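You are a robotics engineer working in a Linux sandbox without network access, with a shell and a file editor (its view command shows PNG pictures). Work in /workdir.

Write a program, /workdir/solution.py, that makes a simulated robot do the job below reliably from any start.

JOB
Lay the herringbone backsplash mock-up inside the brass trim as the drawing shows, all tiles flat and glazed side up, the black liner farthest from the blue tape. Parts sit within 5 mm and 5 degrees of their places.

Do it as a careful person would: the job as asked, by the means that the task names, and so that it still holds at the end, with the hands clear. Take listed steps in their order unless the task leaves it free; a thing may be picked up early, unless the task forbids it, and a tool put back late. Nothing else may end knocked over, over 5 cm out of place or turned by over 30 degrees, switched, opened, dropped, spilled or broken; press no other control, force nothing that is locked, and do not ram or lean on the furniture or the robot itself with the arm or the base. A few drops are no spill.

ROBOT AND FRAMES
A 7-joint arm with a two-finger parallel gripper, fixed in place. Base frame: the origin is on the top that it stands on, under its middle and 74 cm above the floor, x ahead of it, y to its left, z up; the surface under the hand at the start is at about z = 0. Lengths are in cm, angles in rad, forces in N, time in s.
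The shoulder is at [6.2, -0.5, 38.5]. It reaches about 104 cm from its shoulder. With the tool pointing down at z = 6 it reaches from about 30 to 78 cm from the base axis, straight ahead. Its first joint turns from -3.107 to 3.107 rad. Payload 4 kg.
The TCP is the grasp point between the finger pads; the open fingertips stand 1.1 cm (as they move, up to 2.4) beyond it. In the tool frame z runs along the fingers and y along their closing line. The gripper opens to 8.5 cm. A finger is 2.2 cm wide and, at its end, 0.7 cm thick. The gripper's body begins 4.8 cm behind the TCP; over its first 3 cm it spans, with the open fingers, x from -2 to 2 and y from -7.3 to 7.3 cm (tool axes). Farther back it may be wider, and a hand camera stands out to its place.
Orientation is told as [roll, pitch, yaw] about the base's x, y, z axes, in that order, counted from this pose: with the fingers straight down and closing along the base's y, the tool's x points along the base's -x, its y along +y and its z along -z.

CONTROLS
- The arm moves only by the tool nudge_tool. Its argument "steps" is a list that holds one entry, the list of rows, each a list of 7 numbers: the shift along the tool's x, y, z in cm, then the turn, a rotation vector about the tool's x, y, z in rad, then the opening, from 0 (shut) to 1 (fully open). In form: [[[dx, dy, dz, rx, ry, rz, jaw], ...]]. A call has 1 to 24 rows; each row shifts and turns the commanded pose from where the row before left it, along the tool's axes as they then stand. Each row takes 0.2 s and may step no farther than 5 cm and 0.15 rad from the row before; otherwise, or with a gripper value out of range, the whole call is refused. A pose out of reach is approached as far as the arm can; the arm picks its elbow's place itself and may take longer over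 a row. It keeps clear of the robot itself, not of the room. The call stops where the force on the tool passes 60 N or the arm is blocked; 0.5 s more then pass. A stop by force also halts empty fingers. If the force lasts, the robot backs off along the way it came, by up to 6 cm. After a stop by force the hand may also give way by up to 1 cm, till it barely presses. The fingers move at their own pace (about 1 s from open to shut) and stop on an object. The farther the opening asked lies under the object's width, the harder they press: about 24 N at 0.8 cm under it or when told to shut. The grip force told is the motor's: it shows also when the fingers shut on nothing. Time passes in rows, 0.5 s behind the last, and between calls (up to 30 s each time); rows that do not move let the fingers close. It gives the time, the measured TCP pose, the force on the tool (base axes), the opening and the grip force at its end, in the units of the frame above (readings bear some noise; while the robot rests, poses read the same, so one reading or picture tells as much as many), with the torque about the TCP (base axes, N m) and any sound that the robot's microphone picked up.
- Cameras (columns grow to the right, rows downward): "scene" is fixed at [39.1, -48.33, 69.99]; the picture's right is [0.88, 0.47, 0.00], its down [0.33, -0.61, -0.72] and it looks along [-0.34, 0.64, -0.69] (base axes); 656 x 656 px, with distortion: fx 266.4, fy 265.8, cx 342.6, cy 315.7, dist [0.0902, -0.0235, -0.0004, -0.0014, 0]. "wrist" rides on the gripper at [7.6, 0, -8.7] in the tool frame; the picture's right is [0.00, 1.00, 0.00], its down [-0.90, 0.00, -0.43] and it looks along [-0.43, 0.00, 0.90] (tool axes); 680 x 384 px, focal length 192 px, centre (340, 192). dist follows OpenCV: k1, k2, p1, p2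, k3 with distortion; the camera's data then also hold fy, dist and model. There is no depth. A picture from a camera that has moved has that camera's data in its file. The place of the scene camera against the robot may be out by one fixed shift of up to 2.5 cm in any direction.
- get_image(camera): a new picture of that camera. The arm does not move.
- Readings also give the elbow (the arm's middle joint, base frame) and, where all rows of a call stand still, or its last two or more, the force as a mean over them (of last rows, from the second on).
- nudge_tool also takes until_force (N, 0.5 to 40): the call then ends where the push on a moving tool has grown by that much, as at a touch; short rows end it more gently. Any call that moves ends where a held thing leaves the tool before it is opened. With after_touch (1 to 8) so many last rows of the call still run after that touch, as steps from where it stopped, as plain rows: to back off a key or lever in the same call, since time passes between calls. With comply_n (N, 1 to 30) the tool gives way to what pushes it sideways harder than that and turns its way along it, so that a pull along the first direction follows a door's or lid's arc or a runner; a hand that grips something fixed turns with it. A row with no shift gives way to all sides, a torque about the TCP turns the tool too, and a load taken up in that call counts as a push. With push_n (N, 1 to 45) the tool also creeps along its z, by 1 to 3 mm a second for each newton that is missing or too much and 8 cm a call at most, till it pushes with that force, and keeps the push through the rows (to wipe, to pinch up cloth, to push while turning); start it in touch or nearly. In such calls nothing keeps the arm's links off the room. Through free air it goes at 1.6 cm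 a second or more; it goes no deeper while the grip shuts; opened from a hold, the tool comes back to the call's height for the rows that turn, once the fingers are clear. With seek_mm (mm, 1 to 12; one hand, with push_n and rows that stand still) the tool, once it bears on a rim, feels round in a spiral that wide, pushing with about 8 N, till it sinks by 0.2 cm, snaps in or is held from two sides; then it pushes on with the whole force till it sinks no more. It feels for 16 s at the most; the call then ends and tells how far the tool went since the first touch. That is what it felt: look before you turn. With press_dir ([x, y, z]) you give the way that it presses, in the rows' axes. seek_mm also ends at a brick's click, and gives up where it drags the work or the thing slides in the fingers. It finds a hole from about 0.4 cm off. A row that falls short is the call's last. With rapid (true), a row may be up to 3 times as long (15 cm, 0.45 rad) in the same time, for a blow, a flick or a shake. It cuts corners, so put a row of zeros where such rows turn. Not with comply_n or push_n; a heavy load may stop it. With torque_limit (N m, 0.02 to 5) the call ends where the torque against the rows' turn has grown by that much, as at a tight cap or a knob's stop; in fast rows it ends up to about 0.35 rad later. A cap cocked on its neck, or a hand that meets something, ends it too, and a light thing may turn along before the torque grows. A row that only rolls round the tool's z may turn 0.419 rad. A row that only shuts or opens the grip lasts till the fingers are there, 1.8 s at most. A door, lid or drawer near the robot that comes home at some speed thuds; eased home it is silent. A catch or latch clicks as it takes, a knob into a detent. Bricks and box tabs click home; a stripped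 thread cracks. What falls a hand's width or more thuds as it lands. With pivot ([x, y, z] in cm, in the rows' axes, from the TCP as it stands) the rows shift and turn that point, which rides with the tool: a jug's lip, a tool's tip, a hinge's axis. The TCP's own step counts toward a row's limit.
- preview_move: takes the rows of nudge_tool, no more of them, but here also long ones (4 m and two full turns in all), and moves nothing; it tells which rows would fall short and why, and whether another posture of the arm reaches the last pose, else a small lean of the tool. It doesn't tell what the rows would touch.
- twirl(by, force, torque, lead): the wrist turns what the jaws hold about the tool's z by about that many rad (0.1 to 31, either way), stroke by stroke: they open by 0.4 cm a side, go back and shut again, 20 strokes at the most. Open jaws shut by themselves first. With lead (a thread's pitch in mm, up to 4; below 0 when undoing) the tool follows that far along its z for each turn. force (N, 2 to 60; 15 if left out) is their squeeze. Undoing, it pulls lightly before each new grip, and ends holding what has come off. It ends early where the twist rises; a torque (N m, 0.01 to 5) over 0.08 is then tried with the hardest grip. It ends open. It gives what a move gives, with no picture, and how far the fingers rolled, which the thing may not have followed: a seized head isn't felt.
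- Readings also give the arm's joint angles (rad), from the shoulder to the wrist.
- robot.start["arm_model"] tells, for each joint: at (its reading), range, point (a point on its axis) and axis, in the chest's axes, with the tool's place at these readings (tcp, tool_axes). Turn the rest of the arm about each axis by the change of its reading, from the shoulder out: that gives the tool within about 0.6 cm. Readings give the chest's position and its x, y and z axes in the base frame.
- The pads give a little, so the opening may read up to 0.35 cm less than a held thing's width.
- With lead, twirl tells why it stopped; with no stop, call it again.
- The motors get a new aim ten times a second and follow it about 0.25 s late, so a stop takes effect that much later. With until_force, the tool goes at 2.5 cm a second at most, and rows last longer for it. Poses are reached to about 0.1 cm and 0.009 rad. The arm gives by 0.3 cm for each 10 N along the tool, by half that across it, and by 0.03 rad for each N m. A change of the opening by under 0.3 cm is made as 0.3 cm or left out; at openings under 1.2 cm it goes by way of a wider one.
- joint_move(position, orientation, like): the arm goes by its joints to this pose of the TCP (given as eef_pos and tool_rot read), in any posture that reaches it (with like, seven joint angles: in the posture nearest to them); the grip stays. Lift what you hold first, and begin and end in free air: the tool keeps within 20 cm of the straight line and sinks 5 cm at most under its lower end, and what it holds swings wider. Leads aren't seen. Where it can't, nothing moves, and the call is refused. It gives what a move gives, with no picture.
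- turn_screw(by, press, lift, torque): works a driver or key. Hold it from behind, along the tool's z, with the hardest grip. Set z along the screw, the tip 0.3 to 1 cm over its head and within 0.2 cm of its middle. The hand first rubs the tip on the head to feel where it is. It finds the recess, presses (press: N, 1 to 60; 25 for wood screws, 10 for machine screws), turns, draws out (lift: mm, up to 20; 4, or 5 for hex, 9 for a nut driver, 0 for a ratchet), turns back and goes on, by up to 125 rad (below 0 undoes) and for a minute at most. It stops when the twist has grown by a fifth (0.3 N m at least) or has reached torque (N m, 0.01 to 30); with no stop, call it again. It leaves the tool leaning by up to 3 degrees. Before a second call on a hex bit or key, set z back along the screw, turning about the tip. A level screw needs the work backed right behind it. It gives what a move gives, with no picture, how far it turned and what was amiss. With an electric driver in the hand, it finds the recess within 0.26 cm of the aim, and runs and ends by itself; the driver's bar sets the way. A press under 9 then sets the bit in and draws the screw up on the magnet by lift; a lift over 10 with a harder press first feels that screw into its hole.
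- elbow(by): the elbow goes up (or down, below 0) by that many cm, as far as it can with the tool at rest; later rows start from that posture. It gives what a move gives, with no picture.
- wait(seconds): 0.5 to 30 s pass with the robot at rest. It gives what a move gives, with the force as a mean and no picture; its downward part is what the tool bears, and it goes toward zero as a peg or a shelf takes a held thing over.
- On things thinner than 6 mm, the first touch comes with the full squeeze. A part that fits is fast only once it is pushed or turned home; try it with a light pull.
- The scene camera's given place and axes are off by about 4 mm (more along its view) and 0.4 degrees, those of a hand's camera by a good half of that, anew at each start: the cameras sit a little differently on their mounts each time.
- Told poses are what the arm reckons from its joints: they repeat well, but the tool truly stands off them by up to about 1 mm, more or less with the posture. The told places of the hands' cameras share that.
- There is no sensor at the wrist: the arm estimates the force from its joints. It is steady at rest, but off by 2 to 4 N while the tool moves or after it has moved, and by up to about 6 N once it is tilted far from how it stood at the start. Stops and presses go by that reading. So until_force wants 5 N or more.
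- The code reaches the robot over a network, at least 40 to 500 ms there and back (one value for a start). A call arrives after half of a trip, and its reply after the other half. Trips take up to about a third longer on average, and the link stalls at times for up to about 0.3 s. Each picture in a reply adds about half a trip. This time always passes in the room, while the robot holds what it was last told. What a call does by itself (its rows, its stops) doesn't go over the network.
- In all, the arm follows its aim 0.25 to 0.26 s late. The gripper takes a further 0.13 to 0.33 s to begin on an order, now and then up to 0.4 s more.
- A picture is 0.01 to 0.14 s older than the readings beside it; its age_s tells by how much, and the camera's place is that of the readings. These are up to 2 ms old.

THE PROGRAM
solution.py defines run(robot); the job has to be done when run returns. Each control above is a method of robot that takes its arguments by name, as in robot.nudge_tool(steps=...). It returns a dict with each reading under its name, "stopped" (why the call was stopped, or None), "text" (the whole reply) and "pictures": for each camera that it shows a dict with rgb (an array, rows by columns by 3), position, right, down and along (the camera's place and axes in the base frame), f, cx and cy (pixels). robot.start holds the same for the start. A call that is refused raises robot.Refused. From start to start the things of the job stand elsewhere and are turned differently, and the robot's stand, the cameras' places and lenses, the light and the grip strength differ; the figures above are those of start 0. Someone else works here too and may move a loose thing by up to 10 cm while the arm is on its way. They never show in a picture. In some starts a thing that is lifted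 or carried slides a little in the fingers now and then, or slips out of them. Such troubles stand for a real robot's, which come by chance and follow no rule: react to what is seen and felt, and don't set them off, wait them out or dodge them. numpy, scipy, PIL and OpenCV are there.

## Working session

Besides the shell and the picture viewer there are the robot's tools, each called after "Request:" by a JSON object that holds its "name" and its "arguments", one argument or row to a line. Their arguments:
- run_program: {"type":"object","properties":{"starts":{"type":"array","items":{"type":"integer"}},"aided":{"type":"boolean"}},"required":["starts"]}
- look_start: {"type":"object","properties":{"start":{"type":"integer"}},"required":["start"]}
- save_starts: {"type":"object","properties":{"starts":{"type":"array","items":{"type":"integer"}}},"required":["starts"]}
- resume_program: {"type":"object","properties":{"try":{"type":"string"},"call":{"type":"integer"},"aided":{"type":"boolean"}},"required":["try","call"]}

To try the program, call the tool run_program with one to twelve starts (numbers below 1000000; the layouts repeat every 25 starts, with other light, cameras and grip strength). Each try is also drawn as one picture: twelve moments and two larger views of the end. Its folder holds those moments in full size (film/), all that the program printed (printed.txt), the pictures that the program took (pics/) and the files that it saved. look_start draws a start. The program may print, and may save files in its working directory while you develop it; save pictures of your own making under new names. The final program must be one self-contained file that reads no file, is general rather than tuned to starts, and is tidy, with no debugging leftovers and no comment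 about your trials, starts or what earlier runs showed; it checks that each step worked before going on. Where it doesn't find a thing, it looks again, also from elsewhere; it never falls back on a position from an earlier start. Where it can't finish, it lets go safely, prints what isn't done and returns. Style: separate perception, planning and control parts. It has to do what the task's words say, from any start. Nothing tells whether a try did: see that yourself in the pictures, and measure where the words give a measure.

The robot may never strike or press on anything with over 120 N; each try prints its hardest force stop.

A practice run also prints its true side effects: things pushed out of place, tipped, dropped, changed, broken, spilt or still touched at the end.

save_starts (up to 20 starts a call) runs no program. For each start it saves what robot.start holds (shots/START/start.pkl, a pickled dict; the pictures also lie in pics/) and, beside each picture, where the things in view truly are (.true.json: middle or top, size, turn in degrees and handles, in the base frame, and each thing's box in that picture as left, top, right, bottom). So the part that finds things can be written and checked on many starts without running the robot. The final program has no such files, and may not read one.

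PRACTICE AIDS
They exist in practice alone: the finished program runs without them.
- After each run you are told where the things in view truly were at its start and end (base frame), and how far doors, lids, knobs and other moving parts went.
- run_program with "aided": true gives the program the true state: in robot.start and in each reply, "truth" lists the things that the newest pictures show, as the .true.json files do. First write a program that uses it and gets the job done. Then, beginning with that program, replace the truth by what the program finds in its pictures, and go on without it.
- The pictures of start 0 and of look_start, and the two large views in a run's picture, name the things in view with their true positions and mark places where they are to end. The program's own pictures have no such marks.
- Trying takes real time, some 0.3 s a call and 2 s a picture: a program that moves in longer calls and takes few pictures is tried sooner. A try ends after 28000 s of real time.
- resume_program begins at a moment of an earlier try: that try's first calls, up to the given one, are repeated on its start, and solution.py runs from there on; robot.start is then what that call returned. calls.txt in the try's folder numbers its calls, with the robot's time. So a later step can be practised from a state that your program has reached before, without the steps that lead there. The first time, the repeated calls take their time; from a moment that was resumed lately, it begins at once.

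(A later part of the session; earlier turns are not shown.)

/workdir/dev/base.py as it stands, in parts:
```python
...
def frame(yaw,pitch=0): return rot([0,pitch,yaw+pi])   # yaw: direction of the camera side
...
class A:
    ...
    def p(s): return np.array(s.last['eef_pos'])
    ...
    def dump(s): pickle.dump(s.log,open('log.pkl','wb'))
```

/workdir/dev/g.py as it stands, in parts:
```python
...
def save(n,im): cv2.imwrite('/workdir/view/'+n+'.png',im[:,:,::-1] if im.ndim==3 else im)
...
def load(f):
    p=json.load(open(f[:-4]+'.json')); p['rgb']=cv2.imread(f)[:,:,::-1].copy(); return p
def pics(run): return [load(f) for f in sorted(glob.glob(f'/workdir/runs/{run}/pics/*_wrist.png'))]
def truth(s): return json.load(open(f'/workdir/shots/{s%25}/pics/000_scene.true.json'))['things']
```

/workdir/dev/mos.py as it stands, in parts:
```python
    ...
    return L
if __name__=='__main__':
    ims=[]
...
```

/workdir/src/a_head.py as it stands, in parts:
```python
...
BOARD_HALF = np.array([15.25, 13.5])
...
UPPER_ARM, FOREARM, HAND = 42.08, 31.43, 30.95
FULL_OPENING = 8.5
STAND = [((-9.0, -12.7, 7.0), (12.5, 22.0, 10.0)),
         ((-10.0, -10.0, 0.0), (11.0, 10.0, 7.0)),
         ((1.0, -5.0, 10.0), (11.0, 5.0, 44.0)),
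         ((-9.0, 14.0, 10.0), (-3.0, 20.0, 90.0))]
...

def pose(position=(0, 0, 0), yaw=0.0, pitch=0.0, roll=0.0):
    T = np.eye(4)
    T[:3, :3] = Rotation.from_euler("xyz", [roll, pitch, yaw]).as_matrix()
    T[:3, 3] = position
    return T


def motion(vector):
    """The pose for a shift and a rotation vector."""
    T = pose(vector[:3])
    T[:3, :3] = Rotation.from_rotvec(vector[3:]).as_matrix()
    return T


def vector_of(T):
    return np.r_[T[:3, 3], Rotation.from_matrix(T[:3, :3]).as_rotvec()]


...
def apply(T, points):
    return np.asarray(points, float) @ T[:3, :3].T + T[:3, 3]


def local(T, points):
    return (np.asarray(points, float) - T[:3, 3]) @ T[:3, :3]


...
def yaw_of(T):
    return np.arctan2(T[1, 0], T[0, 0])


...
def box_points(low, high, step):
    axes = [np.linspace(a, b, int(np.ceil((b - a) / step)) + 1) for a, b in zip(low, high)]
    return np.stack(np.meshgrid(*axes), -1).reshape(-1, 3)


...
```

```bash
cd /workdir/src && python3 - <<'E'
s=open('a_head.py').read()
s=s.replace('''FULL_OPENING = 8.5
''','''FULL_OPENING = 8.5
CAMERA = np.array([[0, -0.9027, -0.4303, 7.59], [1, 0, 0, 0], [0, -0.4303, 0.9027, -8.79], [0, 0, 0, 1]])
''')
s+='''

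def fingertip(opening):
    """How far the fingertips stand beyond the TCP."""
    return float(np.interp(opening, [1.7, 3.5, 5.1, 6.4, 8.5], [2.4, 2.3, 2.07, 1.8, 1.1]))


def gripper_pieces(opening):
    """Corner points of the convex pieces of fingers, linkage and palm in the tool frame."""
    def slab(half_x, y0, y1, z):
        return [(x, y, z) for x in (-half_x, half_x) for y in (y0, y1)]

    z, y = fingertip(opening), opening / 2
    side = [slab(1.1, y, y + 0.7, z) + slab(1.1, y, y + 1.3, z - 3.8),
            slab(1.4, y, y + 1.5, z - 3.8) + slab(1.9, y - 0.3, y + 1.5, z - 4.6) + slab(1.4, y, y + 3, z - 5.2),
            slab(1.9, y - 0.3, y + 3, z - 5.2) + slab(1.9, 0.6, 5.5, -8.5)]
    palm = slab(2, -3, 3, -5) + slab(3.7, -4, 4, -8.3)
    return [np.array(piece) * (1, sign, 1) for piece in side for sign in (-1, 1)] + [np.array(palm)]
'''
open('a_head.py','w').write(s)
E
cat > b_view.py <<'E'


# ----------------------------------------------------------------------------- perception

class View:
    """A wrist picture with its camera's pose and a mask of what is not hidden."""

    def __init__(self, picture, opening, mount=np.eye(4), screens=()):
        self.rgb = picture["rgb"].astype(np.float32)
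        self.focal = picture["f"]
        self.centre = np.array([picture["cx"], picture["cy"]]) - 0.5
        self.told = pose(picture["position"])
        axes = np.array([picture["right"], picture["down"], picture["along"]]).T
        self.told[:3, :3] = Rotation.from_matrix(axes).as_matrix()
        self.tool = self.told @ np.linalg.inv(CAMERA)
        self.opening = opening
        self.calibrate(mount, screens)

    def calibrate(self, mount, screens=()):
        """Applies the camera's mounting error and masks the gripper, the stand and the screens."""
        self.camera = self.told @ mount
        self.hidden = np.zeros(self.rgb.shape[:2], np.uint8)
        for piece in gripper_pieces(self.opening):
            self.hide(apply(self.tool, piece), 5)
        for points in [box_points(low, high, 4) for low, high in STAND] + list(screens):
            self.hide(points, 2)

    def hide(self, points, margin):
        points = points[local(self.camera, points)[:, 2] > 1]
        if len(points):
            hull = cv2.convexHull(self.project(points).round().astype(np.int32))
            cv2.fillConvexPoly(self.hidden, hull, 1)
            cv2.polylines(self.hidden, [hull], True, 1, 2 * margin)

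    def project(self, points, camera=None):
        seen = local(self.camera if camera is None else camera, points)
        return seen[..., :2] / np.maximum(seen[..., 2:], 0.01) * self.focal + self.centre

    def sees(self, pixels):
        height, width = self.hidden.shape
        column = np.clip(pixels[..., 0], 0, width - 1).round().astype(int)
        row = np.clip(pixels[..., 1], 0, height - 1).round().astype(int)
        inside = (column > 2) & (column < width - 3) & (row > 2) & (row < height - 3)
        return inside & (self.hidden[row, column] == 0)

    def sample(self, pixels):
        maps = np.clip(pixels, -9, 9999).astype(np.float32).reshape(-1, pixels.shape[-2], 2)
        colours = cv2.remap(self.rgb, maps, None, cv2.INTER_CUBIC, borderMode=cv2.BORDER_REPLICATE)
        return np.maximum(colours, 0).reshape(*pixels.shape[:-1], 3)

    def colours(self, points):
        """Colours at these points, NaN where hidden or seen at a grazing angle."""
        pixels = self.project(points)
        rays = self.camera[:3, 3] - points
        steep = rays[..., 2] > 0.5 * np.linalg.norm(rays, axis=-1)
        return np.where((steep & self.sees(pixels))[..., None], self.sample(pixels), np.nan)


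def tones(rgb):
    """Warmth, greenness and lightness, on a logarithmic scale so that exposure drops out."""
    red, green, blue = np.moveaxis(np.log(rgb + 20), -1, 0)
    return np.stack([red - blue, green - red, (red + green + blue) / 3], -1)


def median_colours(views, points):
    """The median colour of points over all views that see them, NaN where none does."""
    stack = np.sort([view.colours(points) for view in views], axis=0)
    count = np.isfinite(stack).sum(0, keepdims=True)
    middle = [np.take_along_axis(stack, np.maximum(index, 0), 0)[0] for index in ((count - 1) // 2, count // 2)]
    return (middle[0] + middle[1]) / 2


def find_rectangles(views, centre, half, z, shapes, cell=0.3):
    """Searches a top view for rectangles of the given sizes that stand out on all sides.

    Returns (score, name, pose), best first. A score of 1 is a clear outline all round.
    """
    count = 2 * int(half / cell) + 1
    offsets = (np.arange(count) - count // 2) * cell
    x, y = np.meshgrid(centre[0] + offsets, centre[1] + offsets)
    top = tones(median_colours(views, np.stack([x, y, np.full_like(x, z)], -1))).astype(np.float32)
    middle, size = (count // 2, count // 2), (count, count)
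    best = {name: (np.zeros(size, np.float32), np.zeros(size)) for name in shapes}
    for degrees in range(0, 180, 3):
        turn = cv2.getRotationMatrix2D(middle, degrees, 1)
        turned = cv2.warpAffine(top, turn, size, borderValue=(np.nan,) * 3)
        edges = edge_maps(turned, cell)
        for name, shape in shapes.items():
            score = cv2.warpAffine(outline_score(edges, np.array(shape) / 2, cell), turn, size,
                                   flags=cv2.INTER_LINEAR | cv2.WARP_INVERSE_MAP)
            scores, angles = best[name]
            angles[score > scores] = np.radians(degrees)
            np.maximum(scores, score, out=scores)
    found = []
    for name, (scores, angles) in best.items():
        peaks = (scores > 0.2) & (scores == cv2.dilate(scores, np.ones((9, 9), np.uint8)))
        found += [(float(scores[i, j]), name, pose((x[i, j], y[i, j], z), angles[i, j])) for i, j in np.argwhere(peaks)]
    return sorted(found, key=lambda item: -item[0])


def edge_maps(top, cell):
    """For each outward direction, how well a 4 cm stretch looks like the edge of a thing on wood."""
    maps = {}
    for axis in (0, 1):
        step = np.roll(top, -2, 1 - axis) - np.roll(top, 2, 1 - axis)
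        seen = np.isfinite(step[..., 0]).astype(np.float32)
        window = (1, 2 * int(2 / cell) + 1)[::1 - 2 * axis]
        share = cv2.blur(seen, window)
        step = cv2.blur(np.nan_to_num(step), window) / np.maximum(share, 0.01)[..., None]
        for sign in (1, -1):
            contrast = np.maximum(sign * (step[..., 0] - step[..., 1]), 0) + 0.5 * np.abs(step[..., 2])
            maps[axis, sign] = np.where(share > 0.3, np.tanh(contrast / 0.25), 0.35).astype(np.float32)
    return maps


def outline_score(edges, half, cell):
    stretches = []
    for (axis, sign), strength in edges.items():
        length = half[1 - axis]
        count = max(1, round(length / 2.5))
        for along in (np.arange(count) + 0.5) * 2 * length / count - length:
            shift = np.round(np.array([sign * half[axis], along])[::1 - 2 * axis] / cell).astype(int)
            stretches.append(np.roll(strength, -shift, (1, 0)))
    return (sum(stretches) / len(stretches) + np.minimum.reduce(stretches)) / 2
E
cd ../dev && cat > lib.py <<'E'
import glob,sys,time
from g import *
for _f in sorted(glob.glob('/workdir/src/[a-y]_*.py')): exec(compile(open(_f).read(),_f,'exec'))
S12=[101,102,103,105,106,110,113,114,117,119,122,124]
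def survey(s): return [View(p,8.5) for p in pics(f'009_start{s}')[1:]]
def outline(T,size): return apply(T,np.array([(1,1,0),(1,-1,0),(-1,-1,0),(-1,1,0)])*np.r_[size[0]/2,size[1]/2,0])
def draw(v,items,scale=1):
    im=cv2.resize(v.rgb,None,fx=scale,fy=scale,interpolation=cv2.INTER_CUBIC).clip(0,255).astype(np.uint8)
    for T,size,col in items:
        P=outline(T,size)
        if (local(v.camera,P)[:,2]>1).all(): cv2.polylines(im,[(((v.project(P)+.5)*scale-.5)*16).round().astype(np.int32)],True,col,1,cv2.LINE_AA,4)
    return im
def grid(ims,n):
    while len(ims)%n: ims=ims+[ims[0]*0]
    return np.vstack([np.hstack(ims[i:i+n]) for i in range(0,len(ims),n)])
E
cat > t1.py <<'E'
from lib import *
for s in S12:
    V=survey(s);t=time.time()
    F=find_rectangles(V,(25,0),60,1.28,{'board':2*BOARD_HALF},.4)
    print(s,round(time.time()-t,1),[(round(a,2),T[:2,3].round(1).tolist(),round(np.degrees(yaw_of(T)))) for a,n,T in F[:3]])
E
python3 t1.py
```

```text
101 0.7 [(0.8, [31.8, 19.6], 90), (0.54, [31.8, 22.8], 90), (0.4, [68.6, 20.8], 96)]
102 0.7 [(0.76, [26.2, -18.8], 45), (0.43, [-28.6, 9.6], 135), (0.38, [-23.4, 6.4], 63)]
103 0.8 [(0.74, [32.2, 19.6], 90), (0.53, [32.2, 23.2], 90), (0.45, [35.4, 21.2], 0)]
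105 0.8 [(0.6, [22.2, -22.4], 45), (0.44, [47.0, -54.4], 159), (0.43, [45.0, -55.2], 69)]
106 0.8 [(0.55, [37.0, -8.8], 45), (0.44, [59.4, -58.4], 69), (0.44, [61.8, -57.6], 159)]
110 0.9 [(0.81, [18.6, -25.6], 45), (0.5, [21.0, -23.6], 45), (0.46, [52.2, -38.8], 60)]
113 0.8 [(0.78, [37.0, -8.4], 45), (0.54, [57.4, -34.0], 39), (0.53, [39.4, -6.0], 45)]
114 1.0 [(0.78, [27.0, 14.8], 90), (0.55, [27.0, 18.4], 90), (0.49, [27.0, 12.8], 90)]
117 0.8 [(0.56, [15.0, -22.8], 45), (0.5, [17.4, -20.8], 45), (0.41, [13.4, -18.0], 132)]
119 0.7 [(0.74, [36.6, -8.8], 45), (0.43, [62.6, -55.6], 75), (0.42, [59.4, -56.4], 66)]
122 0.8 [(0.72, [31.8, -0.4], 90), (0.49, [73.8, 5.6], 114), (0.44, [73.4, 0.4], 144)]
124 0.9 [(0.7, [31.4, 10.4], 90), (0.48, [31.8, 7.6], 90), (0.4, [74.6, 20.4], 141)]
```

```bash
cd /workdir/dev && python3 -c "
from lib import *
a=[p['rgb'] for p in pics('009_start117')[1:]];b=[p['rgb'] for p in pics('009_start122')[1:]]
import cv2
sc=[cv2.imread(f'../shots/{s}/pics/000_scene.png')[:,:,::-1] for s in (17,22)]
sc=[cv2.resize(x[200:584,0:656],(680,384)) for x in sc]
save('a',grid([a[3],a[4],b[0],b[3]]+sc,2))
"
```

```text
(no output)
```

View /workdir/view/a.png

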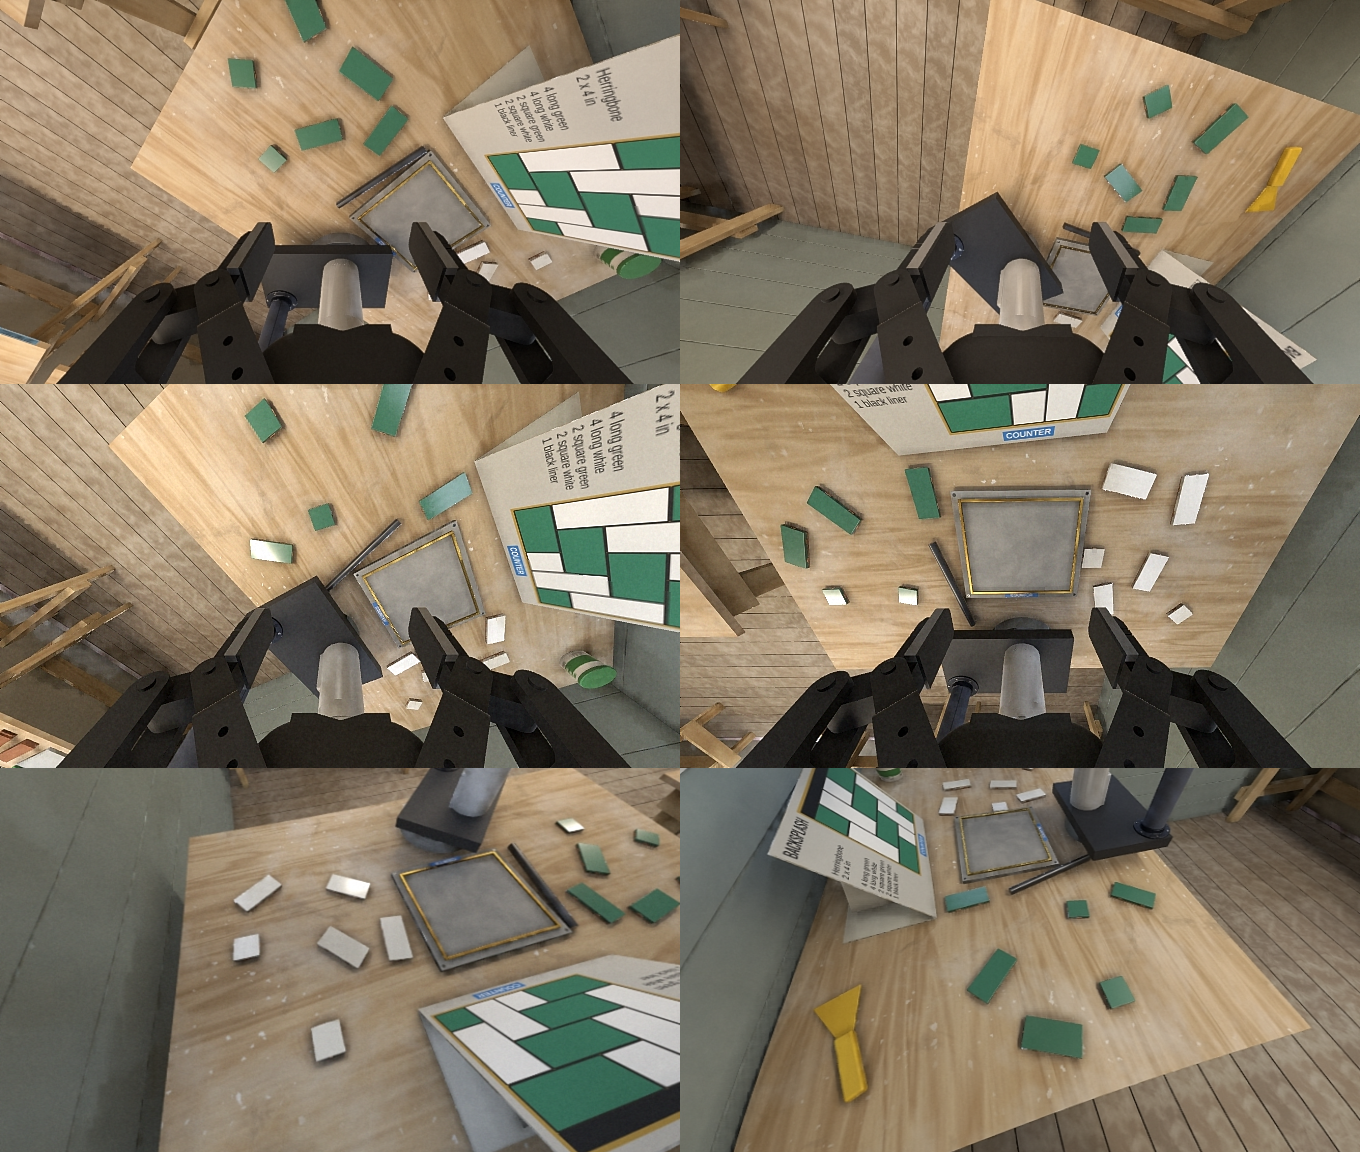

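```bash
cd /workdir
cd src && cat > c_fit.py <<'E'


@dataclass
class Edge:
    """Sample points on a straight edge of a body, in the body's frame."""
    points: np.ndarray
    along: np.ndarray
    outward: np.ndarray


def box_edges(half, eye, top, bottom, spacing=0.5):
    """The four sides of a box as seen from eye: the top edge of each side that faces away,
    and the edge at the height bottom of each that faces the eye (left out if bottom is None)."""
    edges = []
    for axis, sign in itertools.product((0, 1), (1, -1)):
        outward, along = sign * np.eye(3)[axis], np.eye(3)[1 - axis]
        z = top if eye @ outward < half[axis] else bottom
        if z is not None:
            length = half[1 - axis] - 0.35
            steps = np.linspace(-length, length, max(4, int(2 * length / spacing)))
            edges.append(Edge(outward * half[axis] + steps[:, None] * along + (0, 0, z), along, outward))
    return edges


def trace_edge(view, body, edge, reach, response):
    """Finds the edge in the picture within reach pixels of where the pose body puts it.

    Returns the model points found, their pixels, the normals there, and how many were in view.
    """
    pixels = view.project(apply(body, edge.points))
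    tangent = view.project(apply(body, edge.points + 0.05 * edge.along)) - pixels
    tangent /= np.linalg.norm(tangent, axis=1, keepdims=True) + 1e-9
    normal = tangent[:, ::-1] * (1, -1)
    outward = view.project(apply(body, edge.points + 0.05 * edge.outward)) - pixels
    normal *= np.sign(np.sum(normal * outward, 1, keepdims=True))
    offsets = np.arange(-reach - 1, reach + 1.01, 0.25)
    lines = pixels[:, None, None] + np.arange(-1.5, 2)[:, None, None] * tangent[:, None, None]
    profile = view.sample(lines + offsets[:, None] * normal[:, None, None]).mean(1)
    strength, offsets = response(profile[:, :-6] - profile[:, 6:]), offsets[4:-4]
    before, peak, after = strength[:, :-2], strength[:, 1:-1], strength[:, 2:]
    merit = peak * (peak >= before) * (peak > after) * np.exp(-0.5 * (offsets / reach) ** 2)
    pick = np.arange(len(pixels)), merit.argmax(1)
    bend = np.minimum(before[pick] - 2 * peak[pick] + after[pick], -1e-6)
    shift = offsets[pick[1]] + 0.25 * np.clip(0.5 * (before[pick] - after[pick]) / bend, -1, 1)
    found = pixels + shift[:, None] * normal
    visible = view.sees(pixels)
    good = visible & view.sees(found) & (merit[pick] > 5)
    return edge.points[good], found[good], normal[good], visible.sum()


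def brass_edge(step):
    return step @ (0.5, 0.5, -1.0)


def any_edge(step):
    return np.linalg.norm(step @ np.array([[0.2, 0.2, 0.2], [1.0, -1.0, 0], [0.7, 0, -0.7]]).T, axis=-1)


def fit_edges(views, model, edges_of, response, spread, reaches):
    """Fits parameters to edges. model(parameters) gives the body's pose and the cameras' poses,
    spread how far each parameter is expected to stray from zero.

    Returns the parameters and, for each edge in view, how many of its points agree and are in view.
    """
    values = np.zeros(len(spread))
    for reach in reaches:
        body, cameras = model(values)
        traces = []
        for index, (view, camera) in enumerate(zip(views, cameras)):
            view.camera = camera
            traces += [(index, *trace_edge(view, body, edge, reach, response))
                       for edge in edges_of(local(body, camera[:3, 3]))]

        def misses(trial):
            body, cameras = model(trial)
            return [np.sum(normal * (found - views[index].project(apply(body, points), cameras[index])), 1)
                    for index, points, found, normal, _ in traces]

        values = least_squares(lambda trial: np.concatenate(misses(trial) + [trial / spread]), values,
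                               loss="cauchy", f_scale=max(0.4, reach / 5), x_scale=spread, max_nfev=20).x
    support = [((np.abs(miss) < 1).sum(), trace[-1]) for miss, trace in zip(misses(values), traces)]
    return values, np.array(support).reshape(-1, 2)


def trim_edges(eye):
    return box_edges(FIELD_HALF + TRIM_WIDTH, eye, TRIM_HEIGHT, 0.0, 0.8)


def board_likeness(views, board):
    """How much the spot looks like an empty brass frame with blue tape on its near side."""
    def warmth(points):
        return tones(median_colours(views, apply(board, points)[None]))[0, :, 0]

    ridge = []
    for edge in box_edges(FIELD_HALF + TRIM_WIDTH / 2, np.zeros(3), 0.4, None):
        across = np.array([warmth(edge.points + shift * edge.outward) for shift in np.arange(-1.5, 1.6, 0.3)])
        profile = np.nan_to_num(across).mean(1)
        ridge.append(profile[3:-3].max() - max(profile[:3].min(), profile[-3:].min()))
    strip = box_points((-5, -BOARD_HALF[1] + 0.3, 0), (5, -BOARD_HALF[1] + 1.3, 0), 0.4)
    bluest = [np.sort(np.nan_to_num(-warmth(strip * (1, side, 1)), nan=-1))[-20:].mean() for side in (1, -1)]
    return min(np.mean(ridge), 0.15) + 0.3 * np.clip(bluest[0] - bluest[1], -0.3, 0.3)


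def find_board(views):
    """The rough pose of the board, or None."""
    spots = find_rectangles(views, (20, 0), 65, BOARD_TOP, {"board": 2 * BOARD_HALF}, 0.4)[:8]
    options = [(board_likeness(views, T @ pose(yaw=turn)), T @ pose(yaw=turn))
               for _, _, T in spots for turn in (0, np.pi)]
    likeness, board = max(options, key=lambda option: option[0], default=(0, None))
    return board if likeness > 0.1 else None


def calibrate(views, board):
    """Fits the board's place and the camera's mounting error together to the trim in all views."""
    def model(values):
        mount = motion(values[3:9])
        cameras = [pose(shift) @ view.told @ mount for view, shift in zip(views, values[9:].reshape(-1, 3))]
        return board @ pose((*values[:2], 0), values[2]), cameras

    spread = np.r_[3, 3, 0.2, [0.8] * 3, [0.015] * 3, [0.03] * 3 * len(views)]
    values, support = fit_edges(views, model, trim_edges, brass_edge, spread, (6, 3, 2))
    return model(values)[0], motion(values[3:9]), support[:, 0].sum() / max(support[:, 1].sum(), 1)
E
cd ../dev && cat > t2.py <<'E'
from lib import *
B={}
for s in S12:
    V=survey(s);t=time.time()
    spots=find_rectangles(V,(20,0),65,1.28,{'board':2*BOARD_HALF},.4)[:8]
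    L=sorted([board_likeness(V,T@pose(yaw=u)) for _,_,T in spots for u in (0,np.pi)])[::-1]
    b=find_board(V);b,M,q=calibrate(V,b);B[s]=(b,M)
    d=[x for x in truth(s) if 'drawing' in x['name']]
    print(s,round(time.time()-t,1),np.round(L[:3],2),b[:2,3].round(2),round(np.degrees(yaw_of(b)),1),vector_of(M).round(3),round(q,2),*[(local(b,x['centre'])[:2].round(1),round(x['yaw']-np.degrees(yaw_of(b)))) for x in d])
pickle.dump(B,open('boards.pkl','wb'))
E
python3 t2.py
```

```text
101 2.4 [0.24 0.24 0.1 ] [32.04 20.02] -90.1 [-0.171  0.375 -0.036  0.004  0.001 -0.   ] 1.0
102 2.3 [0.24 0.09 0.09] [ 26.16 -19.08] -135.1 [ 0.161 -0.262  0.108 -0.002  0.006  0.006] 0.99 (array([ 7.8, 31.5]), 5)
103 2.4 [0.24 0.24 0.23] [32.12 20.06] -90.2 [-0.104  0.031  0.149 -0.001 -0.003 -0.001] 1.0 (array([-10.6,  25.3]), -1)
105 2.6 [0.24 0.09 0.09] [ 22.65 -22.74] -134.9 [-0.386  0.011  0.051  0.002  0.004  0.002] 0.97
106 3.1 [0.24 0.09 0.09] [36.83 -8.52] -135.1 [-0.108 -0.228  0.658  0.002 -0.     0.001] 0.99
110 3.2 [0.24 0.09 0.09] [ 19.06 -26.26] -135.1 [-0.168 -0.247 -0.313  0.003  0.005 -0.   ] 1.0
113 3.3 [0.24 0.12 0.11] [36.96 -8.37] -135.1 [ 0.167  0.123  0.32   0.001 -0.    -0.001] 1.0 (array([-4.7, 27.1]), 4)
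114 2.6 [0.24 0.24 0.24] [27.01 15.19] -90.0 [ 0.053  0.163  0.12   0.003 -0.001  0.003] 0.99
117 2.8 [0.24 0.24 0.1 ] [ 15.68 -22.78] -135.1 [-0.281 -0.152  0.106  0.001 -0.001  0.005] 0.99 (array([ 1.9, 28.5]), -2)
119 2.9 [0.24 0.09 0.09] [36.84 -8.67] -135.1 [-0.104  0.154  0.248  0.008 -0.002  0.001] 0.98
122 3.0 [0.24 0.24 0.24] [ 3.209e+01 -1.000e-02] -89.9 [-0.027 -0.32   0.219  0.001 -0.006  0.006] 1.0 (array([-4.7, 31.4]), 5)
124 2.7 [0.24 0.24 0.1 ] [31.89 10.14] -89.9 [-0.224 -0.303 -0.264 -0.002  0.002  0.003] 1.0
```

```bash
cd /workdir/src && python3 - <<'E'
s=open('c_fit.py').read()
s=s.replace("return min(np.mean(ridge), 0.15) + 0.3 * np.clip(bluest[0] - bluest[1], -0.3, 0.3)","return np.clip(np.array(ridge) / 0.25, 0, 1).mean() * np.clip((bluest[0] - bluest[1]) / 0.3, 0, 1)")
s=s.replace("""(board_likeness(views, T @ pose(yaw=turn)), T @ pose(yaw=turn))
               for _, _, T in spots""","""(score * board_likeness(views, T @ pose(yaw=turn)), T @ pose(yaw=turn))
               for score, _, T in spots""")
s=s.replace("likeness > 0.1 else","likeness > 0.2 else")
open('c_fit.py','w').write(s)
E
cd ../dev && cat > t2.py <<'E'
from lib import *
B=pickle.load(open('boards.pkl','rb'))
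for s in S12:
    V=survey(s);t=time.time()
    spots=find_rectangles(V,(20,0),65,1.28,{'board':2*BOARD_HALF},.4)[:8]
    L=sorted([(round(a*board_likeness(V,T@pose(yaw=u)),2),round(np.linalg.norm(local(B[s][0],T[:3,3])),1)) for a,_,T in spots for u in (0,np.pi)])[::-1]
    print(s,np.array(L[:3]).tolist())
E
python3 t2.py
```

```text
101 [[0.800000011920929, 0.0], [0.27000001072883606, 2.8], [0.019999999552965164, 43.0]]
102 [[0.7699999809265137, 0.7], [0.009999999776482582, 69.9], [0.0, 72.6]]
103 [[0.800000011920929, 0.5], [0.2800000011920929, 2.8], [0.1899999976158142, 6.8]]
105 [[0.6200000047683716, 0.4], [0.009999999776482582, 40.3], [0.009999999776482582, 4.8]]
106 [[0.5099999904632568, 0.1], [0.0, 79.4], [0.0, 79.4]]
110 [[0.8600000143051147, 0.4], [0.0, 86.0], [0.0, 86.0]]
113 [[0.7699999809265137, 0.2], [0.07000000029802322, 33.3], [0.009999999776482582, 33.3]]
114 [[0.8100000023841858, 0.4], [0.3499999940395355, 3.2], [0.25999999046325684, 2.4]]
117 [[0.5799999833106995, 0.5], [0.30000001192092896, 2.8], [0.029999999329447746, 5.5]]
119 [[0.699999988079071, 0.5], [0.03999999910593033, 35.3], [0.009999999776482582, 57.7]]
122 [[0.6600000262260437, 0.6], [0.23999999463558197, 2.4], [0.2199999988079071, 2.4]]
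124 [[0.7099999785423279, 0.4], [0.25, 2.7], [0.009999999776482582, 39.7]]
```

```bash
cd /workdir/dev && cat > t3.py <<'E'
from lib import *
B=pickle.load(open('boards.pkl','rb'))
def tr(s):
    o=[]
    for i,t in enumerate(truth(s)):
        k=t['name'].split()[0].replace('pencil','liner')
        if k in SIZES: o.append((k,'black' if k=='liner' else 'green' if i in(0,1,2,3,8,9) else 'white',pose(np.r_[t['centre'][:2],SIZES[k][2]],np.radians(t['yaw']))))
    return o
if __name__=='__main__':
  for s in S12:
    V=survey(s);[v.calibrate(B[s][1]) for v in V];t=time.time()
    F=find_rectangles(V,(20,0),80,1.2,{k:v[:2] for k,v in SIZES.items()});T0=tr(s)
    good=[];bad=[];used=set()
    for a,k,T in F[:150]:
        m=[i for i,(kk,c,U) in enumerate(T0) if kk==k and np.linalg.norm(U[:2,3]-T[:2,3])<1.5 and i not in used]
        if m: used.add(m[0]);good.append('%s%s%.2f'%(k[:2],T0[m[0]][1][0],a))
        elif len(bad)<5: bad.append('%s%.2f(%.0f,%.0f)'%(k[:2],a,*T[:2,3]))
    print(s,round(time.time()-t,1),len(good),good[-4:],bad)
E
python3 t3.py
```

```text
101 3.3 13 ['low0.93', 'sqw0.92', 'low0.89', 'lib0.85'] ['sq0.95(72,11)', 'sq0.93(64,22)', 'sq0.91(42,47)', 'sq0.90(43,47)', 'sq0.90(27,47)']
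102 2.9 13 ['low0.97', 'low0.97', 'low0.84', 'lib0.84'] ['sq0.93(25,-60)', 'sq0.92(49,-70)', 'lo0.91(43,-71)', 'sq0.91(48,-3)', 'sq0.90(25,-62)']
103 2.9 13 ['low0.97', 'log0.96', 'low0.93', 'lib0.90'] ['sq0.94(53,40)', 'sq0.93(67,68)', 'sq0.90(48,63)', 'sq0.90(23,47)', 'sq0.89(64,63)']
105 3.1 13 ['low0.98', 'sqw0.97', 'low0.94', 'lib0.90'] ['sq0.93(40,-3)', 'lo0.93(39,-73)', 'sq0.92(54,-14)', 'sq0.92(37,-75)', 'sq0.91(61,-15)']
106 3.0 13 ['sqg0.93', 'low0.93', 'low0.92', 'lib0.90'] ['sq0.98(39,-49)', 'sq0.92(59,20)', 'lo0.92(66,-56)', 'sq0.92(57,21)', 'sq0.91(77,4)']
110 3.2 13 ['low0.98', 'sqw0.97', 'low0.89', 'lib0.85'] ['sq0.97(41,-48)', 'sq0.94(30,-60)', 'sq0.91(55,-13)', 'sq0.90(42,-8)', 'sq0.90(29,-1)']
113 3.3 13 ['sqw0.96', 'low0.95', 'lib0.93', 'sqw0.93'] ['sq0.93(70,10)', 'sq0.93(36,24)', 'sq0.93(31,25)', 'sq0.93(51,-21)', 'sq0.91(57,6)']
114 3.4 13 ['low0.97', 'sqw0.96', 'log0.92', 'lib0.87'] ['sq0.95(31,40)', 'sq0.94(65,12)', 'sq0.90(37,40)', 'sq0.89(45,51)', 'sq0.89(38,54)']
117 3.0 13 ['low0.98', 'low0.97', 'sqw0.96', 'lib0.88'] ['lo0.97(28,-50)', 'sq0.95(16,-52)', 'sq0.93(37,-8)', 'sq0.92(43,-12)', 'sq0.91(59,5)']
119 3.1 13 ['low0.95', 'sqw0.95', 'sqw0.94', 'lib0.82'] ['sq0.90(62,12)', 'sq0.89(66,22)', 'sq0.89(73,6)', 'sq0.89(66,8)', 'lo0.87(72,-50)']
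122 2.9 13 ['sqw0.98', 'low0.97', 'low0.95', 'lib0.89'] ['sq0.95(44,45)', 'sq0.92(79,11)', 'sq0.92(78,14)', 'sq0.90(39,40)', 'sq0.89(37,54)']
124 2.8 13 ['low0.97', 'low0.93', 'sqw0.93', 'lib0.83'] ['sq0.91(51,60)', 'sq0.91(37,40)', 'sq0.90(48,54)', 'sq0.90(35,30)', 'sq0.89(41,32)']
```

```bash
cd /workdir/dev && cat > t4.py <<'E'
from t3 import *
ims=[]
for s in (101,114,106,117,110,122):
    V=survey(s);[v.calibrate(B[s][1]) for v in V]
    X,Y=np.meshgrid(np.arange(70,-10,-.3),np.arange(80,-60,-.3),indexing='ij')
    t=tones(median_colours(V,np.stack([X,Y,X*0+1.2],-1)))
    w=np.nanmedian(t.reshape(-1,3),0);t=np.nan_to_num(t-w);print(s,w.round(2))
    ims.append(np.hstack([(128+250*t[...,i]).clip(0,255).astype(np.uint8) for i in (0,1,2)]))
save('a',np.vstack(ims))
E
python3 t4.py
```

```text
101 [ 0.33 -0.12  5.12]
114 [ 0.28 -0.11  5.3 ]
106 [ 0.19 -0.05  5.16]
117 [ 0.34 -0.15  5.07]
110 [ 0.18 -0.08  5.11]
122 [ 0.31 -0.12  5.11]
```

View /workdir/view/a.png

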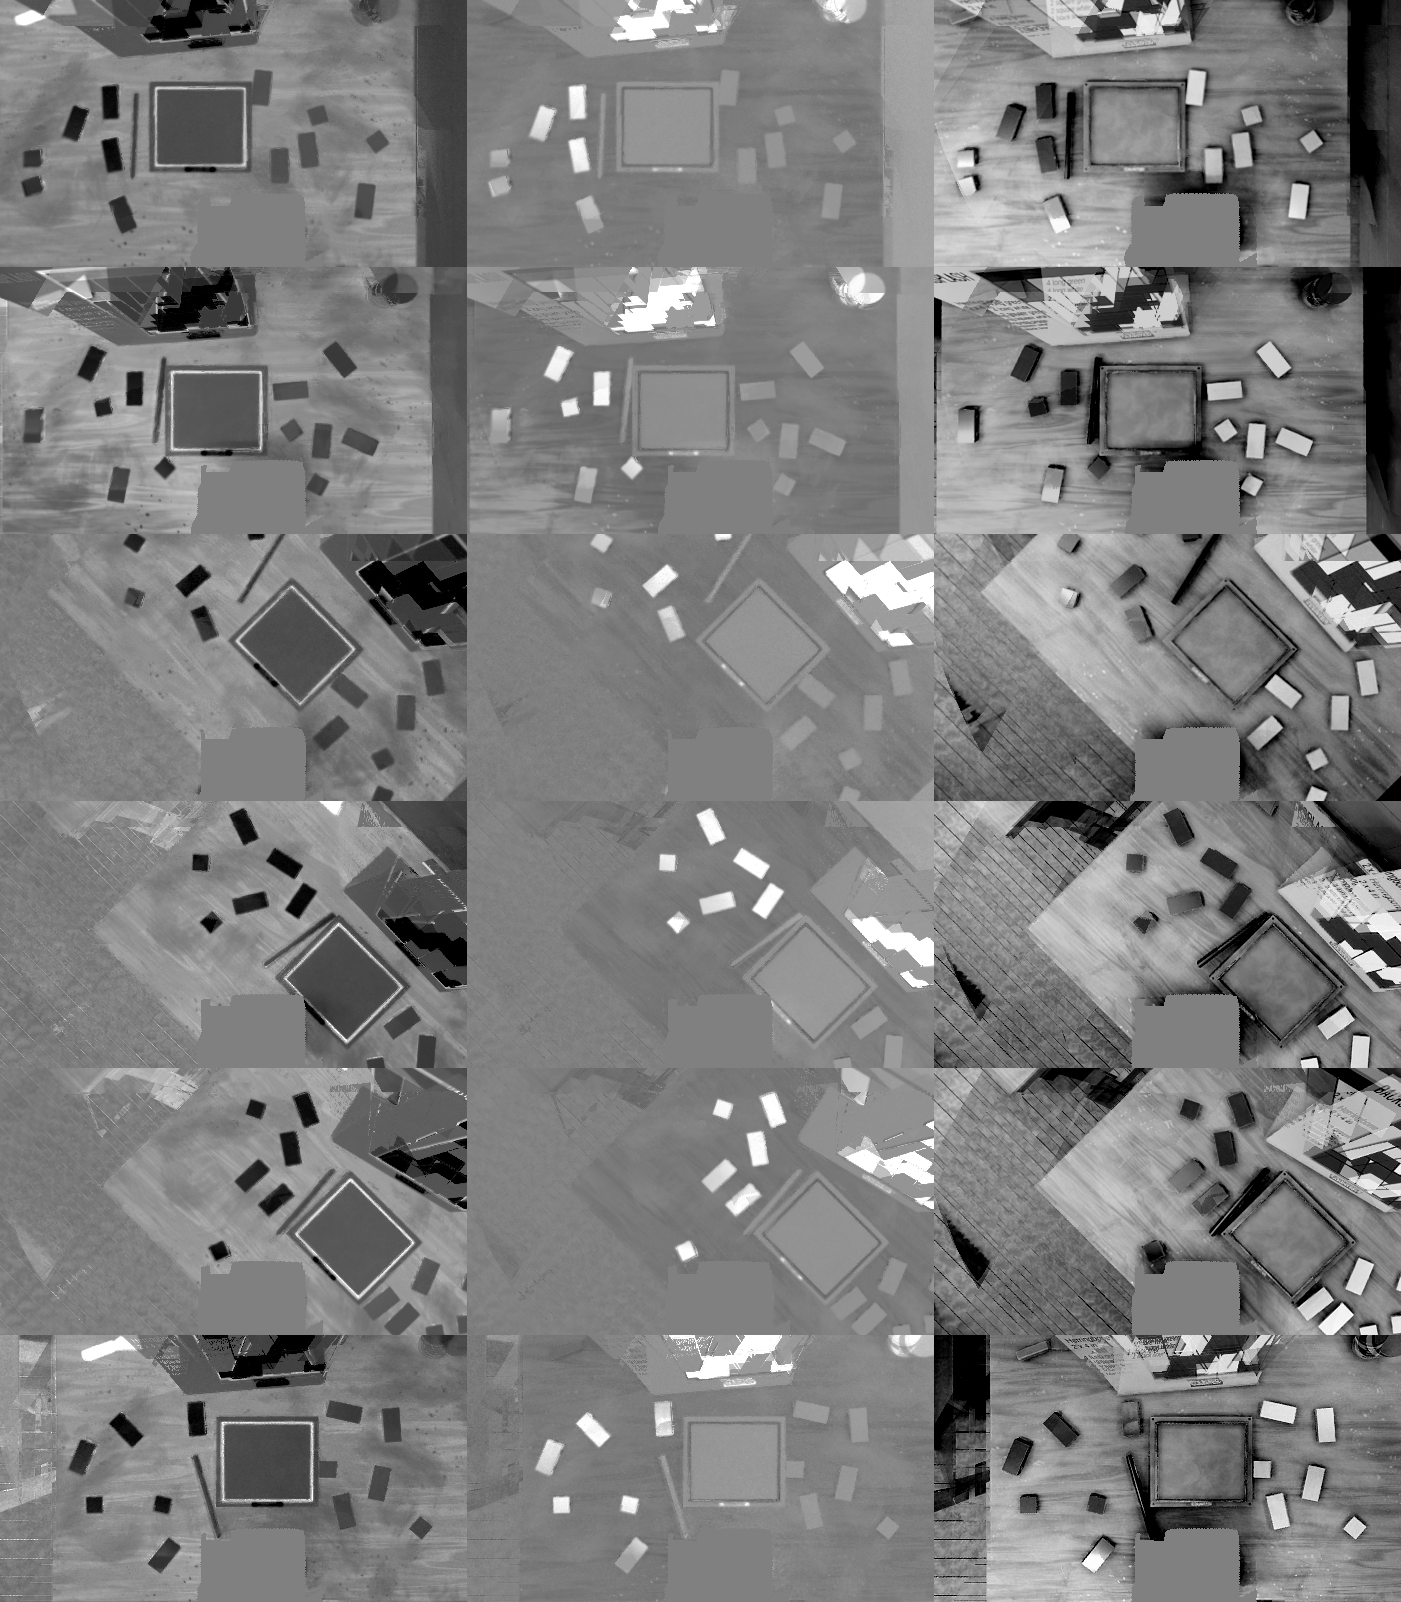

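```bash
cd /workdir/src && python3 - <<'E'
s=open('b_view.py').read()
a=s.index('def edge_maps');b=s.index('def outline_score')
s=s[:a]+'''def edge_maps(top, cell):
    """For each outward direction, how well a 4 cm stretch looks like the edge of a thing on wood."""
    steps = [np.roll(top, -2, 1 - axis) - np.roll(top, 2, 1 - axis) for axis in (0, 1)]
    maps = {}
    for axis, sign in itertools.product((0, 1), (1, -1)):
        across, along = sign * steps[axis], np.abs(steps[1 - axis])
        contrast = np.maximum(across[..., 0] - across[..., 1] - along[..., 0] - along[..., 1], 0)
        contrast += 0.3 * np.maximum(np.abs(across[..., 2]) - along[..., 2], 0)
        strength = np.nan_to_num(np.tanh(contrast / 0.2), nan=0.4)
        maps[axis, sign] = cv2.blur(strength, (1, 2 * int(2 / cell) + 1)[::1 - 2 * axis])
    return maps


'''+s[b:]
s=s.replace("scores > 0.2)","scores > 0.42)")
open('b_view.py','w').write(s)
E
cd ../dev && python3 t3.py; python3 t2.py | cut -c1-100
```

```text
101 2.2 13 ['sqw0.87', 'low0.86', 'low0.78', 'lib0.59'] ['sq0.61(81,13)', 'sq0.60(72,12)', 'lo0.55(81,13)', 'lo0.54(95,21)', 'lo0.54(96,21)']
102 2.1 13 ['low0.95', 'low0.94', 'low0.72', 'lib0.56'] ['li0.48(36,-8)', 'sq0.46(13,-80)', 'lo0.45(14,-80)', 'li0.44(15,-29)', 'sq0.43(47,-3)']
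103 2.0 13 ['low0.94', 'low0.91', 'low0.85', 'lib0.62'] ['sq0.58(67,68)', 'lo0.53(68,71)', 'sq0.51(60,35)', 'lo0.48(-59,-1)', 'lo0.48(-59,-2)']
105 2.0 13 ['log0.96', 'sqw0.95', 'low0.91', 'lib0.58'] ['li0.51(33,-12)', 'sq0.50(40,-2)', 'sq0.48(37,-75)', 'sq0.48(99,-7)', 'lo0.47(-25,-6)']
106 2.0 13 ['sqw0.89', 'low0.88', 'low0.85', 'lib0.56'] ['sq0.62(38,-49)', 'lo0.59(66,-56)', 'lo0.54(68,-62)', 'lo0.52(24,-76)', 'lo0.50(70,-67)']
110 2.1 13 ['sqw0.94', 'low0.94', 'low0.83', 'lib0.56'] ['li0.54(30,-16)', 'sq0.52(41,-48)', 'sq0.51(29,-2)', 'lo0.50(13,14)', 'li0.49(8,-36)']
113 2.0 13 ['sqw0.91', 'low0.91', 'sqw0.87', 'lib0.63'] ['lo0.62(24,-75)', 'sq0.58(43,-37)', 'li0.54(47,2)', 'lo0.52(55,-44)', 'li0.52(26,-18)']
114 2.0 13 ['sqw0.93', 'sqw0.92', 'log0.87', 'lib0.55'] ['sq0.54(31,40)', 'sq0.52(7,44)', 'lo0.51(6,-13)', 'sq0.50(65,13)', 'sq0.50(24,70)']
117 2.0 13 ['low0.96', 'sqw0.95', 'sqw0.93', 'lib0.60'] ['li0.57(26,-12)', 'li0.49(5,-33)', 'sq0.49(16,-52)', 'li0.46(22,-77)', 'sq0.45(5,-43)']
119 2.0 13 ['low0.91', 'low0.91', 'sqw0.90', 'lib0.54'] ['lo0.74(72,-50)', 'lo0.55(97,-5)', 'sq0.55(40,-40)', 'lo0.50(-59,29)', 'lo0.50(24,-76)']
122 1.9 13 ['low0.94', 'sqw0.94', 'low0.90', 'lib0.60'] ['sq0.58(6,29)', 'sq0.57(47,21)', 'sq0.56(43,21)', 'li0.53(32,15)', 'sq0.48(2,32)']
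124 1.9 13 ['low0.94', 'sqw0.86', 'low0.63', 'lib0.59'] ['li0.51(31,25)', 'sq0.51(70,-43)', 'li0.51(31,-4)', 'lo0.47(97,11)', 'lo0.46(70,-42)']
101 [[0.6700000166893005, 0.0], [0.0, 0.0]]
102 [[0.7099999785423279, 0.7], [0.0, 73.3], [0.0, 73.3]]
103 [[0.7300000190734863, 0.5], [0.0, 0.5]]
105 [[0.550000011920929, 0.3], [0.0, 73.2], [0.0, 73.2]]
106 [[0.47999998927116394, 0.1], [0.0, 77.3], [0.0, 77.3]]
110 [[0.8399999737739563, 0.4], [0.0, 75.5], [0.0, 75.5]]
113 [[0.7799999713897705, 0.2], [0.0, 77.8], [0.0, 77.8]]
114 [[0.7699999809265137, 0.4], [0.2800000011920929, 3.2], [0.0, 3.2]]
117 [[0.5099999904632568, 0.5], [0.0, 68.2], [0.0, 68.2]]
119 [[0.6700000166893005, 0.5], [0.0, 76.8], [0.0, 76.8]]
122 [[0.5799999833106995, 0.6], [0.0, 0.6]]
124 [[0.7200000286102295, 0.4], [0.0, 0.4]]
```

```bash
cd /workdir/src && python3 - <<'E'
s=open('b_view.py').read()
a=s.index('def edge_maps')
s=s[:a]+'''def edge_maps(top):
    """For each outward direction, how much each pixel looks like the edge of a thing on wood."""
    steps = [np.roll(top, -2, 1 - axis) - np.roll(top, 2, 1 - axis) for axis in (0, 1)]
    maps = {}
    for axis, sign in itertools.product((0, 1), (1, -1)):
        across, along = sign * steps[axis], np.abs(steps[1 - axis])
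        contrast = np.maximum(across[..., 0] - across[..., 1] - along[..., 0] - along[..., 1], 0)
        contrast += 0.3 * np.maximum(np.abs(across[..., 2]) - along[..., 2], 0)
        maps[axis, sign] = np.nan_to_num(np.tanh(contrast / 0.2), nan=0.4)
    return maps


def outline_score(edges, half, cell):
    """Halfway between the mean and the weakest of the 5 cm stretches of a rectangle's outline."""
    stretches = []
    for (axis, sign), strength in edges.items():
        count = max(1, round(half[1 - axis] / 2.5))
        length = 2 * half[1 - axis] / count
        strength = cv2.blur(strength, (1, 2 * int(0.4 * length / cell) + 1)[::1 - 2 * axis])
        for along in (np.arange(count) + 0.5) * length - half[1 - axis]:
            shift = np.round(np.array([sign * half[axis], along])[::1 - 2 * axis] / cell).astype(int)
            stretches.append(np.roll(strength, -shift, (1, 0)))
    return (sum(stretches) / len(stretches) + np.minimum.reduce(stretches)) / 2
'''
s=s.replace("edge_maps(turned, cell)","edge_maps(turned)")
open('b_view.py','w').write(s)
E
cd ../dev && sed -i "s/{k:v\[:2\] for k,v in SIZES.items()}/{'long':(10.3,5.1),'square':(5.1,5.1),'liner':(26.2,2.0)}/" t3.py && python3 t3.py
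```

```text
101 2.2 13 ['sqw0.87', 'low0.86', 'lib0.85', 'low0.78'] ['li0.71(32,34)', 'sq0.61(81,13)', 'sq0.60(72,12)', 'li0.59(32,5)', 'lo0.55(81,13)']
102 2.2 13 ['low0.95', 'low0.94', 'lib0.77', 'low0.72'] ['li0.62(16,-29)', 'li0.62(37,-9)', 'sq0.46(13,-80)', 'lo0.45(14,-80)', 'sq0.43(47,-3)']
103 2.2 13 ['low0.95', 'low0.94', 'low0.91', 'low0.85'] ['li0.68(32,35)', 'sq0.58(67,68)', 'li0.54(32,5)', 'lo0.53(68,71)', 'sq0.51(60,35)']
105 2.2 13 ['log0.96', 'sqw0.95', 'low0.91', 'lib0.90'] ['li0.69(33,-12)', 'li0.53(12,-33)', 'sq0.50(40,-2)', 'sq0.48(37,-75)', 'sq0.48(99,-7)']
106 2.1 13 ['sqw0.89', 'low0.88', 'lib0.88', 'low0.85'] ['sq0.62(38,-49)', 'li0.60(47,2)', 'lo0.59(66,-56)', 'lo0.54(68,-62)', 'lo0.52(24,-76)']
110 2.2 13 ['sqw0.94', 'low0.94', 'lib0.84', 'low0.83'] ['li0.76(30,-16)', 'li0.64(9,-37)', 'sq0.52(41,-48)', 'sq0.51(29,-2)', 'lo0.50(13,14)']
113 2.2 13 ['sqw0.91', 'low0.91', 'lib0.90', 'sqw0.87'] ['li0.66(27,-19)', 'li0.62(47,2)', 'lo0.62(24,-75)', 'sq0.58(43,-37)', 'lo0.52(55,-44)']
114 2.2 13 ['sqw0.93', 'sqw0.92', 'log0.87', 'lib0.81'] ['li0.69(27,30)', 'li0.66(27,1)', 'sq0.54(31,40)', 'sq0.52(7,44)', 'lo0.51(6,-13)']
117 2.4 13 ['low0.96', 'sqw0.95', 'sqw0.93', 'lib0.88'] ['li0.60(26,-12)', 'li0.55(5,-33)', 'sq0.49(16,-52)', 'li0.48(22,-77)', 'sq0.45(5,-43)']
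119 2.5 13 ['low0.91', 'low0.91', 'sqw0.90', 'lib0.83'] ['lo0.74(72,-50)', 'li0.66(27,-19)', 'li0.60(47,2)', 'lo0.55(97,-5)', 'sq0.55(40,-40)']
122 2.7 13 ['low0.94', 'sqw0.94', 'low0.90', 'lib0.74'] ['li0.69(32,15)', 'li0.59(32,-15)', 'sq0.58(6,29)', 'sq0.57(47,21)', 'sq0.56(43,21)']
124 2.5 13 ['low0.94', 'lib0.89', 'sqw0.86', 'low0.63'] ['li0.69(32,25)', 'li0.51(32,-4)', 'sq0.51(70,-43)', 'lo0.47(97,11)', 'lo0.46(70,-42)']
```

```bash
cd /workdir/dev && cat > t5.py <<'E'
from t3 import *
def quads(view):
    t=tones(cv2.GaussianBlur(view.rgb,(0,0),.7))
    mask=((t[...,0]>0.75)|(t[...,1]>0.3)).astype(np.uint8)
    out=[]
    for c in cv2.findContours(mask,cv2.RETR_EXTERNAL,cv2.CHAIN_APPROX_NONE)[0]:
        h=cv2.convexHull(c)
        if cv2.contourArea(h)<4000: continue
        q=cv2.approxPolyDP(h,.02*cv2.arcLength(h,True),True)[:,0].astype(float)
        if len(q)==4 and view.sees(q).all(): out.append(q)
    return out,mask
if __name__=='__main__':
  ims=[]
  for s in S12:
    V=survey(s);[v.calibrate(B[s][1]) for v in V];n=[]
    for k,v in enumerate(V):
        Q,m=quads(v)
        if Q:
            im=v.rgb.astype(np.uint8).copy();im[m>0]//=2
            for q in Q: cv2.polylines(im,[q.astype(np.int32)],True,(255,0,0),1)
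            ims.append(im);n.append((k,len(Q)))
    print(s,n)
  save('a',grid([cv2.resize(i,None,fx=.7,fy=.7,interpolation=cv2.INTER_AREA) for i in ims[:12]],3))
E
python3 t5.py
```

```text
101 []
102 []
103 [(0, 1)]
105 []
106 []
110 []
113 []
114 [(0, 1)]
117 []
119 []
122 []
124 []
```

View /workdir/view/a.png

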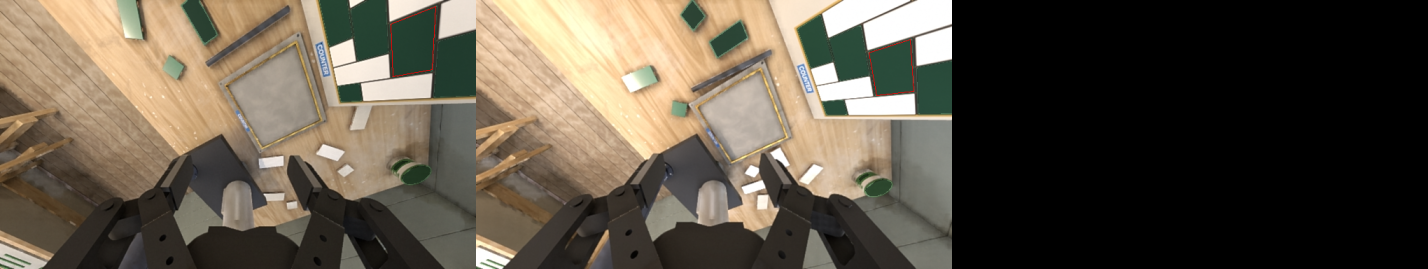

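```bash
cd /workdir/dev && cat > t6.py <<'E'
from t3 import *
ims=[]
for s,k in ((101,2),(110,1),(114,2),(106,2),(117,1),(122,2)):
    v=survey(s)[k];t=tones(v.rgb)
    ims.append(np.hstack([v.rgb.astype(np.uint8),cv2.applyColorMap((t[...,0]*255).clip(0,255).astype(np.uint8),cv2.COLORMAP_TURBO)[...,::-1]])[:240])
save('a',np.vstack(ims))
E
python3 t6.py
```

```text
(no output)
```

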